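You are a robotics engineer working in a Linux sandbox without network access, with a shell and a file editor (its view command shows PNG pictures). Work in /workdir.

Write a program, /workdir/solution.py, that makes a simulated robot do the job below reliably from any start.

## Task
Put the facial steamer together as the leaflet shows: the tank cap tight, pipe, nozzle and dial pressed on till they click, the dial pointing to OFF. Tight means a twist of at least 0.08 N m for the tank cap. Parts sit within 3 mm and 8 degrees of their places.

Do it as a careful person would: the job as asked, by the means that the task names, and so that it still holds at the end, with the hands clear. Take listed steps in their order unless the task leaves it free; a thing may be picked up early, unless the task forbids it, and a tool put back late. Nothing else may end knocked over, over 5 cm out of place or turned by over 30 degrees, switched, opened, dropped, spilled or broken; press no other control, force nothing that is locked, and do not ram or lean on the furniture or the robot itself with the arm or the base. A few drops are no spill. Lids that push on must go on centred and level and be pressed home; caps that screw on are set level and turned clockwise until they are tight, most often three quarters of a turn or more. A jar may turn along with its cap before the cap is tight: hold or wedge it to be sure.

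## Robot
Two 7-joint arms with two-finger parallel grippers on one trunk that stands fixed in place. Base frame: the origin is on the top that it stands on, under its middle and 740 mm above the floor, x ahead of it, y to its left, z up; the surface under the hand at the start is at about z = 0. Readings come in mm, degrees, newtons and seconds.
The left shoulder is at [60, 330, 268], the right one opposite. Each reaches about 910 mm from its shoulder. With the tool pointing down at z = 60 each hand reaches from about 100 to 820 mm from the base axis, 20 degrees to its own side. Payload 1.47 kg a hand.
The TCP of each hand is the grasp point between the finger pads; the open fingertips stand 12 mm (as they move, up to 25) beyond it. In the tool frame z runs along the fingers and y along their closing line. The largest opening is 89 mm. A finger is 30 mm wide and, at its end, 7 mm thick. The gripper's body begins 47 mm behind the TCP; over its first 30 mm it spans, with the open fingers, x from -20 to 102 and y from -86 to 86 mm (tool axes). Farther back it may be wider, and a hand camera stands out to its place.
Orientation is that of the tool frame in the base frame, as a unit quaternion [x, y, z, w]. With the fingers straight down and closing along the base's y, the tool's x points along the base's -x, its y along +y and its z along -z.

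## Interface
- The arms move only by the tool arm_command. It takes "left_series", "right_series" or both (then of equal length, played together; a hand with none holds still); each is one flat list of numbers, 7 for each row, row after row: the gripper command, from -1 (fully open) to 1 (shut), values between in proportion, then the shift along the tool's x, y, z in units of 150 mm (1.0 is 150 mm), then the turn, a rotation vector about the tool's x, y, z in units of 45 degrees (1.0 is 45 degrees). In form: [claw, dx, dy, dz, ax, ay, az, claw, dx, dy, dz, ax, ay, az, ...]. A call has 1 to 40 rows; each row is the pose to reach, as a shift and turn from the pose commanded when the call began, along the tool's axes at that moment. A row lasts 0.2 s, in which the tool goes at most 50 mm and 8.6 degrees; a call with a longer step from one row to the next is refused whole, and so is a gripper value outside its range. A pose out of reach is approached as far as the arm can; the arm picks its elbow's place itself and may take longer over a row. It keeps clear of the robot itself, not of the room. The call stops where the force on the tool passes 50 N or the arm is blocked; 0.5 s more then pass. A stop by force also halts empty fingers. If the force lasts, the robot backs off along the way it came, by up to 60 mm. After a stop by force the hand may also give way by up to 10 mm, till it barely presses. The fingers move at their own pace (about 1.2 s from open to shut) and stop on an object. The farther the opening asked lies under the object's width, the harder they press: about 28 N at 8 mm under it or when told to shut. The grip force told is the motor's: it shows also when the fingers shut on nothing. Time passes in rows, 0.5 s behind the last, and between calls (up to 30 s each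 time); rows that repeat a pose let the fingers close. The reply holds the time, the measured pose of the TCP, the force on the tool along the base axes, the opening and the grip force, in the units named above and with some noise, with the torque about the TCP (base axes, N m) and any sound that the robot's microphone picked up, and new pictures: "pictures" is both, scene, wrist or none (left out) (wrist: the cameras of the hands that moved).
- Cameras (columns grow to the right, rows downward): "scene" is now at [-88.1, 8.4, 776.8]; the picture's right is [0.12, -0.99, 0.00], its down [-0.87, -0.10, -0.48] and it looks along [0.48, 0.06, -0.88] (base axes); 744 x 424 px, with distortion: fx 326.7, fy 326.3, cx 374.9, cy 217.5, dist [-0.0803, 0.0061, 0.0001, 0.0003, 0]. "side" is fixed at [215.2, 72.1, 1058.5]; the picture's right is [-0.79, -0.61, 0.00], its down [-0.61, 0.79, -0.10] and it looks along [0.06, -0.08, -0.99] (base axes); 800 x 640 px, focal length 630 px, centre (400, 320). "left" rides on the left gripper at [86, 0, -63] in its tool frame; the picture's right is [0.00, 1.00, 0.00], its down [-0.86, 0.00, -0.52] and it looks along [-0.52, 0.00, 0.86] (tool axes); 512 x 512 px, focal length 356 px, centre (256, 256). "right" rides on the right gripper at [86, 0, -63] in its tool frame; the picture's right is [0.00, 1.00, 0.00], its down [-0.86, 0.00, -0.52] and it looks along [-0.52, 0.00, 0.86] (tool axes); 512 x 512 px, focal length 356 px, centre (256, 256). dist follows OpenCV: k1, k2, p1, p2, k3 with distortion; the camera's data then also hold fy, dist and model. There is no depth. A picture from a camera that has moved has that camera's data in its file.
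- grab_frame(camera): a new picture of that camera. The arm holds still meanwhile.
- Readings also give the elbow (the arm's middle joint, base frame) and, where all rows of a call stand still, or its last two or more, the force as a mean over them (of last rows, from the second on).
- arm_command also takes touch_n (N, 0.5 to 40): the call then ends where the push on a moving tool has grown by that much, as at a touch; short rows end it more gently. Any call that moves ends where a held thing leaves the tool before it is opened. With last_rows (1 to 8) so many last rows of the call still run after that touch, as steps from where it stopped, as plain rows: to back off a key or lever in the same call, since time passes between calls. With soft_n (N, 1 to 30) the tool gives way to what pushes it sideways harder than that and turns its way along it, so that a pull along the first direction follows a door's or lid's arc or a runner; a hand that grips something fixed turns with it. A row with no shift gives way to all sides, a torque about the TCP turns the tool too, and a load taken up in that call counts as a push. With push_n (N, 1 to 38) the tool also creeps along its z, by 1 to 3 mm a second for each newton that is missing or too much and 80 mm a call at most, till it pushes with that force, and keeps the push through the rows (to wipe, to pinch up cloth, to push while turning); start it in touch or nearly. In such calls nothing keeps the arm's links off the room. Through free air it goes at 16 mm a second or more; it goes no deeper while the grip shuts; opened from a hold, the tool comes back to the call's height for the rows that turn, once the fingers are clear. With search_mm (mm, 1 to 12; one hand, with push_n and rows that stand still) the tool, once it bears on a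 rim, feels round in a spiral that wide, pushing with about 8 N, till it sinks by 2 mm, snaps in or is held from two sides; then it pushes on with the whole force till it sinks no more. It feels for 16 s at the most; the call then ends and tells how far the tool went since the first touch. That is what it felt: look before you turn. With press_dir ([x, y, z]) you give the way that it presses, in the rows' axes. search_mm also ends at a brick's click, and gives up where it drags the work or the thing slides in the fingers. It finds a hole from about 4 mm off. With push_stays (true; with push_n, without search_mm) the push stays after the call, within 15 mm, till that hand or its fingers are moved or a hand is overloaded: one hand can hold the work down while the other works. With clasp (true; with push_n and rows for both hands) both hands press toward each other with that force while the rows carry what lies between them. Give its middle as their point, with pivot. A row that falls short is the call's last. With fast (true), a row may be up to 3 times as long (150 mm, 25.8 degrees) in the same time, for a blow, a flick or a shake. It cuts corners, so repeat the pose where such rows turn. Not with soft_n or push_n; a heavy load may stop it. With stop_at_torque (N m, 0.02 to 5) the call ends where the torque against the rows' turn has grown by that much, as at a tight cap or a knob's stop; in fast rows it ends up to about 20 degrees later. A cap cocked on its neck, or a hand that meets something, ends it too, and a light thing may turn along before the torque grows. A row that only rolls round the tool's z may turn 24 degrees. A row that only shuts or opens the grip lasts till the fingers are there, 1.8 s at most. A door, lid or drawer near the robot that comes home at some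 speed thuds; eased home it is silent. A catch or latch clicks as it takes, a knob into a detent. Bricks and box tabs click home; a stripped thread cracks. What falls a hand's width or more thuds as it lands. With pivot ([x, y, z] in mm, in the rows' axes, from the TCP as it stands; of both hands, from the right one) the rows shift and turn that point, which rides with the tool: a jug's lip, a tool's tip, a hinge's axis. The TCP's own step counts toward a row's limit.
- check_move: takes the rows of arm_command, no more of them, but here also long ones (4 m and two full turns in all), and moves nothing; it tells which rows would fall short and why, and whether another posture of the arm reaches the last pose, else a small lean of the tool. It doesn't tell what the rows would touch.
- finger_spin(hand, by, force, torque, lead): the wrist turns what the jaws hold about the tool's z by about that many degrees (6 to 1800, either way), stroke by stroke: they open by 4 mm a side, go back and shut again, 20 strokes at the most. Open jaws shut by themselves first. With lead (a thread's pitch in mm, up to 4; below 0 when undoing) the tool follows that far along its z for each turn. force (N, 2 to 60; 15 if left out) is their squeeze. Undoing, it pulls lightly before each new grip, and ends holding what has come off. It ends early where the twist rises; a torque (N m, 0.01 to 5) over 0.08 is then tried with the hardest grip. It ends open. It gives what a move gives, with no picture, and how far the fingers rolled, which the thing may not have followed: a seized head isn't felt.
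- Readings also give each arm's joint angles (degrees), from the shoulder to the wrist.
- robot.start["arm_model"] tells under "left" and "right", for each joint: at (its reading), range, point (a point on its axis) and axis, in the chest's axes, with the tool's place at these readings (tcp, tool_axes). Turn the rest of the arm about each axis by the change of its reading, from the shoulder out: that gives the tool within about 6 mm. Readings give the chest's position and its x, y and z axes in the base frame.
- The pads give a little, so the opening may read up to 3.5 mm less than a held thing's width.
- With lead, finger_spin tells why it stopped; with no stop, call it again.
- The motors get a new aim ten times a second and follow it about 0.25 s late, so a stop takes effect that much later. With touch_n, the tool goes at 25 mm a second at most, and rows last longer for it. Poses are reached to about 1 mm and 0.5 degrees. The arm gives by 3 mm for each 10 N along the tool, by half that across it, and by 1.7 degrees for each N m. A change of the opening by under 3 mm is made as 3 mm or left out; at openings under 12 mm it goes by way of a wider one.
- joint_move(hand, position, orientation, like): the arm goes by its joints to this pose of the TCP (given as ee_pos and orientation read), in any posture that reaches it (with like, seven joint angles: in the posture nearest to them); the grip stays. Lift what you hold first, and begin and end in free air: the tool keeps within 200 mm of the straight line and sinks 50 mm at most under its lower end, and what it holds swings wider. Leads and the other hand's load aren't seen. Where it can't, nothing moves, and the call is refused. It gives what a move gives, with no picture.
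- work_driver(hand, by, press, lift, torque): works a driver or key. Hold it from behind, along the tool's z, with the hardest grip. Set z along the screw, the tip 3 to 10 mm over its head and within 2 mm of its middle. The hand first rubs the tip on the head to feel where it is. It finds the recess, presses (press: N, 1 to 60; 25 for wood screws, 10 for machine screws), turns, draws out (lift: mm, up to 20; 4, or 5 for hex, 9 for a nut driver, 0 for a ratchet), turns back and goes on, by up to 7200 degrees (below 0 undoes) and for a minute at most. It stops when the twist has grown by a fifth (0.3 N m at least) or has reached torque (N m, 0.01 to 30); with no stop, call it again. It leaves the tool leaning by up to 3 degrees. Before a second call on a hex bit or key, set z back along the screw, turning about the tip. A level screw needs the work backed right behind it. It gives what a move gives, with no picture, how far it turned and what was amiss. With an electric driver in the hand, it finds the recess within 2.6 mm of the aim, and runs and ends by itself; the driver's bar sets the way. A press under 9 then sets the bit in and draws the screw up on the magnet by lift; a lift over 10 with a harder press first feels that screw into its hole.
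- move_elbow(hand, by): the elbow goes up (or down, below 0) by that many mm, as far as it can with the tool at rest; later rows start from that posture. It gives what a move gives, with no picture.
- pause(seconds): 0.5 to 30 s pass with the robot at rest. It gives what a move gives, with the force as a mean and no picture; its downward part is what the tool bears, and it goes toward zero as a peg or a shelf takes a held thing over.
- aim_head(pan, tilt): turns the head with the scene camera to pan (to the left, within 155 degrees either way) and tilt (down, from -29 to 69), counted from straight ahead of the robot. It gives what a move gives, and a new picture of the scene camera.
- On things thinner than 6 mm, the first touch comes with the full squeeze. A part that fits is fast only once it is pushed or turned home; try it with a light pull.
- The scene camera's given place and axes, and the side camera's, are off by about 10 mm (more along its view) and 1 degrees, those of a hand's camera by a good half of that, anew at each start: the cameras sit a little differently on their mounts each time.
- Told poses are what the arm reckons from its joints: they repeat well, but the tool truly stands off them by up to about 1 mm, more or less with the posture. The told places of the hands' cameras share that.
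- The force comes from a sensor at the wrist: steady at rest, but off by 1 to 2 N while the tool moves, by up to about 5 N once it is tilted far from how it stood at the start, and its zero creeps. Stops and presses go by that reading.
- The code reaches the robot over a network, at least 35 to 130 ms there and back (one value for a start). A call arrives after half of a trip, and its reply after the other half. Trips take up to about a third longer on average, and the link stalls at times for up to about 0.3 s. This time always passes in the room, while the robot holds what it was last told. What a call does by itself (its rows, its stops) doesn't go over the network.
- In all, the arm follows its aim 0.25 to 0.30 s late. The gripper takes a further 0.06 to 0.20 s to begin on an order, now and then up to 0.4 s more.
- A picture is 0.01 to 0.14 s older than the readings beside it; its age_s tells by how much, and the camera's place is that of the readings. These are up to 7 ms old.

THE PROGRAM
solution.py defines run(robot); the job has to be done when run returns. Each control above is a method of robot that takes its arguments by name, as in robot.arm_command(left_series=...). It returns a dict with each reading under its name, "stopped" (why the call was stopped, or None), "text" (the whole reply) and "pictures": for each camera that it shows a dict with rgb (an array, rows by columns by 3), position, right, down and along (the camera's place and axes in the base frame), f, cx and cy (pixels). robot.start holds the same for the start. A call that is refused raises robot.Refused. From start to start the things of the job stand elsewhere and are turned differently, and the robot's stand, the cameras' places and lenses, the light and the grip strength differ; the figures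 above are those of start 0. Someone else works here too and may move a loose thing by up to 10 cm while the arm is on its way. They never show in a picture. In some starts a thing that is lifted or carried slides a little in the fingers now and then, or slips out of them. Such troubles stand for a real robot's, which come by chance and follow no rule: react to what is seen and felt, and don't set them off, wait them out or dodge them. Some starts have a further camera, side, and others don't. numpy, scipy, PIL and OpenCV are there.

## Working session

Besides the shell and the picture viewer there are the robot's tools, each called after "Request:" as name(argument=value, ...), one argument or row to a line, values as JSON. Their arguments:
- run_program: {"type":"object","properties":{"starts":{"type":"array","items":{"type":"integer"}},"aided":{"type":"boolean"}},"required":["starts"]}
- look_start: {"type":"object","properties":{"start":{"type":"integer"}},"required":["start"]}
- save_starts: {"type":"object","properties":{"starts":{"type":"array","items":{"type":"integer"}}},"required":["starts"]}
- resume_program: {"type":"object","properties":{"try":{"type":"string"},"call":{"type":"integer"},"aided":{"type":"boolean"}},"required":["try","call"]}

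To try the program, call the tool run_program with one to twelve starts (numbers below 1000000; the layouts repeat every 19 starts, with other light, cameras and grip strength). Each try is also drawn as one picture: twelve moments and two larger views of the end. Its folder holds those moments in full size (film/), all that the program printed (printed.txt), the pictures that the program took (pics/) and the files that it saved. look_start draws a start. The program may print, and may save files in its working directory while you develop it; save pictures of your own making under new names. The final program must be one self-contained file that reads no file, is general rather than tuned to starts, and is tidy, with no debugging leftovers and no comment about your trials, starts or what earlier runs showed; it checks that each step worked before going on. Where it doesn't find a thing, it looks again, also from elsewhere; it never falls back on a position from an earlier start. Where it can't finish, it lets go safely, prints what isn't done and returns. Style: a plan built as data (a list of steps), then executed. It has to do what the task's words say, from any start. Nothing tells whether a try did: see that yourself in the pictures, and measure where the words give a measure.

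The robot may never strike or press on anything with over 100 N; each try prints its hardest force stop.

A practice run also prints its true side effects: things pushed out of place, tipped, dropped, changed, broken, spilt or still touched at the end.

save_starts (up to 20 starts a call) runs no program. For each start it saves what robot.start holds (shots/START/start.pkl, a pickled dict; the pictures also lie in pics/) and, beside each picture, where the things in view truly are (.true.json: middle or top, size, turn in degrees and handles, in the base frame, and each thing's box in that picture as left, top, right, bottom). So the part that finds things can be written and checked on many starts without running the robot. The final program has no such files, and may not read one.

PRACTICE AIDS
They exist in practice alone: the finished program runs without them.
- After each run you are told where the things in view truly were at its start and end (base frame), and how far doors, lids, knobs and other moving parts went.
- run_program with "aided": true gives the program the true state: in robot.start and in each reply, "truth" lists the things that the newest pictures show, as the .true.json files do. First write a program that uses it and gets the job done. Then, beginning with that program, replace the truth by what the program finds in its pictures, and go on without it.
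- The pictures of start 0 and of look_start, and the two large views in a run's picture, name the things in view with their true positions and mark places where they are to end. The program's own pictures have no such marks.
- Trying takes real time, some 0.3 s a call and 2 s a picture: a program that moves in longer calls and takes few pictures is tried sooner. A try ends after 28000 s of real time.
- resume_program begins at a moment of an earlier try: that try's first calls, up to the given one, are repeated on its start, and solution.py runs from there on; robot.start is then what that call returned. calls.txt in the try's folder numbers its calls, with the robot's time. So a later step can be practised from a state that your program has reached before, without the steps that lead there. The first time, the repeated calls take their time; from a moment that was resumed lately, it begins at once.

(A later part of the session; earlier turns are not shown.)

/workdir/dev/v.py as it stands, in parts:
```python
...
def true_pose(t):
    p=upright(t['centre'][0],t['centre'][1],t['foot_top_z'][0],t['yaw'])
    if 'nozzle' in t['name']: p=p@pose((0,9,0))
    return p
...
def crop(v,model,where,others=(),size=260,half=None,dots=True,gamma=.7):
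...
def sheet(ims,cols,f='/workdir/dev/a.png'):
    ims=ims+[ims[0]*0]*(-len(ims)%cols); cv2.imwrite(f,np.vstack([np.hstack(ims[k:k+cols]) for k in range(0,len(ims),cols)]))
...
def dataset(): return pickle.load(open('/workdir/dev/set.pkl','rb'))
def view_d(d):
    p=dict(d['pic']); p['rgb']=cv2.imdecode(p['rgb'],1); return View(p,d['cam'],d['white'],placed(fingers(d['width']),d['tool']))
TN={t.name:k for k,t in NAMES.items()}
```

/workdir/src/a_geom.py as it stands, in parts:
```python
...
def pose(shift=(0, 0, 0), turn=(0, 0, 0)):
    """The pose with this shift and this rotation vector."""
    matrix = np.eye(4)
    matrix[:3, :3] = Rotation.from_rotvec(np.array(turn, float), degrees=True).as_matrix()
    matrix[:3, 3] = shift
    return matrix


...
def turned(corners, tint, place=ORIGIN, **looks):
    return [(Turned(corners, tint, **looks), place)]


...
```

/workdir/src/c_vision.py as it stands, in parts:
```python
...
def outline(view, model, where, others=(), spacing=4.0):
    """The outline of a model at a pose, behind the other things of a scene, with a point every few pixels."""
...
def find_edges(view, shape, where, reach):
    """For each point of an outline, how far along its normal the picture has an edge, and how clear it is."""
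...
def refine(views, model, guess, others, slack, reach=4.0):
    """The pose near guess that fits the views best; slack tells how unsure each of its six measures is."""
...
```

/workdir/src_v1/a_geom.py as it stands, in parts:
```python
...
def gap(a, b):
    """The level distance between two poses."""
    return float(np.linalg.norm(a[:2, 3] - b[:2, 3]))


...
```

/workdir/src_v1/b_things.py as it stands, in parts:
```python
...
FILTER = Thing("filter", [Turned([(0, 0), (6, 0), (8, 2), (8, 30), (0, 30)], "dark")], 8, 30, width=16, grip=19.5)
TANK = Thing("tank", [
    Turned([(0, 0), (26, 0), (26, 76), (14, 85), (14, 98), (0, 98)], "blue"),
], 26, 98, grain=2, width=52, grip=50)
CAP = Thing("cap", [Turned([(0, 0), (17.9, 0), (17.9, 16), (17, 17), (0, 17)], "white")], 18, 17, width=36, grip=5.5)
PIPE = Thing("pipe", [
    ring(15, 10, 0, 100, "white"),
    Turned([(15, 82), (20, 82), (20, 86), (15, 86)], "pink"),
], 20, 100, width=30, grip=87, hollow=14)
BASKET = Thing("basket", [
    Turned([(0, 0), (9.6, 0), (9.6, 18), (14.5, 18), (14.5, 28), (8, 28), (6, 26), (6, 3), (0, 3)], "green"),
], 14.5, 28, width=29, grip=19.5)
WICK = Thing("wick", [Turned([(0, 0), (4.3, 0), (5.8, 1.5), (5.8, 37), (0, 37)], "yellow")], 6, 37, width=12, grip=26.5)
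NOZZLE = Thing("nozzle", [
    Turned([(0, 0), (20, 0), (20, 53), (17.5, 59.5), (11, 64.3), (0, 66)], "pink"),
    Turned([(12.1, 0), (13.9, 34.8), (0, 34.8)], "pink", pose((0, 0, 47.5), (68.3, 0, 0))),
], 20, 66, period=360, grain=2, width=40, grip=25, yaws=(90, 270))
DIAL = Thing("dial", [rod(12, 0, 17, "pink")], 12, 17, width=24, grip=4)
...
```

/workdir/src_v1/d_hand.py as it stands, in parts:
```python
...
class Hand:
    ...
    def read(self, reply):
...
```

```bash
cd /workdir && cat > dev/shape.py <<'EOF'
UPTO='c'; exec(open('/workdir/dev/v.py').read())
np.set_printoptions(precision=2)
D=dataset(); rng=np.random.default_rng(0)
def samples(part,k=14):
    S=[]
    for d in D:
        t=d['truth'].get(TN[part.name])
        if not t or t['tilt'] or t['foot_top_z'][0]!=4: continue
        for name,who,res,sup,shown in d['fits']:
            if name==part.name and sup>.55 and shown>.8 and 'track' in who and gap(res,true_pose(t))<2.5:
                S.append((np.linalg.norm(d['cam'][:3,3]-res[:3,3]),d,res)); break
    S.sort(key=lambda s:s[0]); S=S[:k*2:2]+S[k*2:k*5:6]
    return [[view_d(d),res] for _,d,res in S]
def score(model,S):
    tot=0
    for v,w in S:
        sh=outline(v,model,w,v.own,2.5); o,c=find_edges(v,sh,w,2.5); k=np.where(sh.rim,1,.4)
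        tot+=(k@(c*np.exp(-(o/.7)**2/2)))/k.sum()
    return tot/len(S)
MK={
'tank':(TANK,lambda p:turned([(12,0),(p[0]-p[5],0),(p[0],p[5]),(p[0],p[1]),(p[2],p[3]),(p[2],p[4]),(0,p[4])],'blue'),[26,76,14,85,98,.5]),
'nozzle':(NOZZLE,lambda p:turned([(15.3,14),(15.3,0),(p[0],0),(p[0],p[1])]+[(p[0]*math.cos(a),p[1]+p[2]*math.sin(a)) for a in np.radians((22,45,68))]+[(0,p[1]+p[2])],'pink',smooth=True)+turned([(p[3],0),(p[4],p[5]),(0,p[5])],'pink',pose((0,0,p[6]),(p[7]*2,0,0))),[20,50,15,12.1,13.9,34.8,47.5,34]),
'pipe':(PIPE,lambda p:turned([(10,0),(p[0],0),(p[0],p[1]-p[2]),(p[0]-p[2],p[1]),(p[3]+p[4],p[1]),(p[3],p[1]-p[4]),(p[3],0)],'white')+turned([(p[0],p[5]),(p[6],p[5]),(p[6],p[7]),(p[0],p[7])],'pink'),[15,100,.8,10,2,82,20,86]),
'basket':(BASKET,lambda p:turned([(0,0),(p[0]-p[1],0),(p[0],p[1]),(p[0],p[2]),(p[3],p[2]),(p[3],p[4]),(p[5]+p[6],p[4]),(p[5],p[4]-p[6]),(p[5],3),(0,3)],'green'),[9.6,1,18,14.5,28,6,2]),
'dial':(DIAL,lambda p:turned([(0,11),(3.3,11),(3.3,0),(p[0],0),(p[0],p[1]-p[2]),(p[0]-p[2],p[1]),(0,p[1])],'pink'),[12,17,1]),
'cap':(CAP,lambda p:turned([(0,14),(14.5,14),(14.5,0),(p[0],0),(p[0],p[1]-p[2]),(p[0]-p[2],p[1]),(0,p[1])],'white'),[17.9,17,1]),
'wick':(WICK,lambda p:turned([(0,0),(p[0]-p[3],0),(p[0],p[3]),(p[0],p[1]-p[2]),(p[0]-p[2],p[1]),(0,p[1])],'yellow'),[5.8,37,1,1]),
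'filter':(FILTER,lambda p:turned([(0,0),(p[0]-p[3],0),(p[0],p[3]),(p[0],p[1]-p[2]),(p[0]-p[2],p[1]),(0,p[1])],'dark'),[8,30,1,1]),
}
ims=[]
for key in sys.argv[2:]:
    part,mk,p=MK[key]; p=np.array(p,float); S=samples(part); s0=score(part.model,S)
    for step in (2,1,1,.5,.5,.25,.25):
        for s in S: s[1]=refine([s[0]],mk(p),s[1],[],(2,2,0,0,0,5 if part.period else 0),2.5).pose
        cur=score(mk(p),S)
        for i in range(len(p)):
            for sg in (1,-1):
                q=p.copy(); q[i]+=sg*step
                if q[i]<.1: continue
                sc=score(mk(q),S)
                if sc>cur+.001: p,cur=q,sc; break
    print(key,len(S),'%.3f -> %.3f'%(s0,cur),p,flush=True)
    ims+=[crop(v,mk(p),w,size=300) for v,w in S[:8:2]]
sheet(ims,4,sys.argv[1])
EOF
(python dev/shape.py dev/a.png tank nozzle pipe > dev/s1.txt &  python dev/shape.py dev/b.png basket dial cap wick filter > dev/s2.txt; wait); cat dev/s1.txt dev/s2.txt
```

```text
tank 16 0.594 -> 0.679 [26.   76.   14.   85.25 96.5   0.25]
nozzle 21 0.708 -> 0.804 [20.   50.25 16.75 10.85 14.65 34.8  47.5  34.  ]
pipe 15 0.628 -> 0.701 [ 15.   100.     1.05  12.     2.    82.    20.    86.  ]
basket 19 0.740 -> 0.757 [ 9.85  1.   18.25 14.5  28.    4.    2.  ]
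dial 21 0.543 -> 0.797 [12. 17.  1.]
cap 21 0.713 -> 0.729 [18.15 17.    1.  ]
wick 21 0.690 -> 0.809 [ 5.8  37.25  0.75  1.  ]
filter 15 0.585 -> 0.767 [ 8. 30.  1.  2.]
```

```bash
cd /workdir && python -c "
import cv2,numpy as np
a=cv2.imread('dev/a.png');b=cv2.imread('dev/b.png');cv2.imwrite('dev/c.png',np.vstack([a,b[:600]]))"
```

```text
(no output)
```

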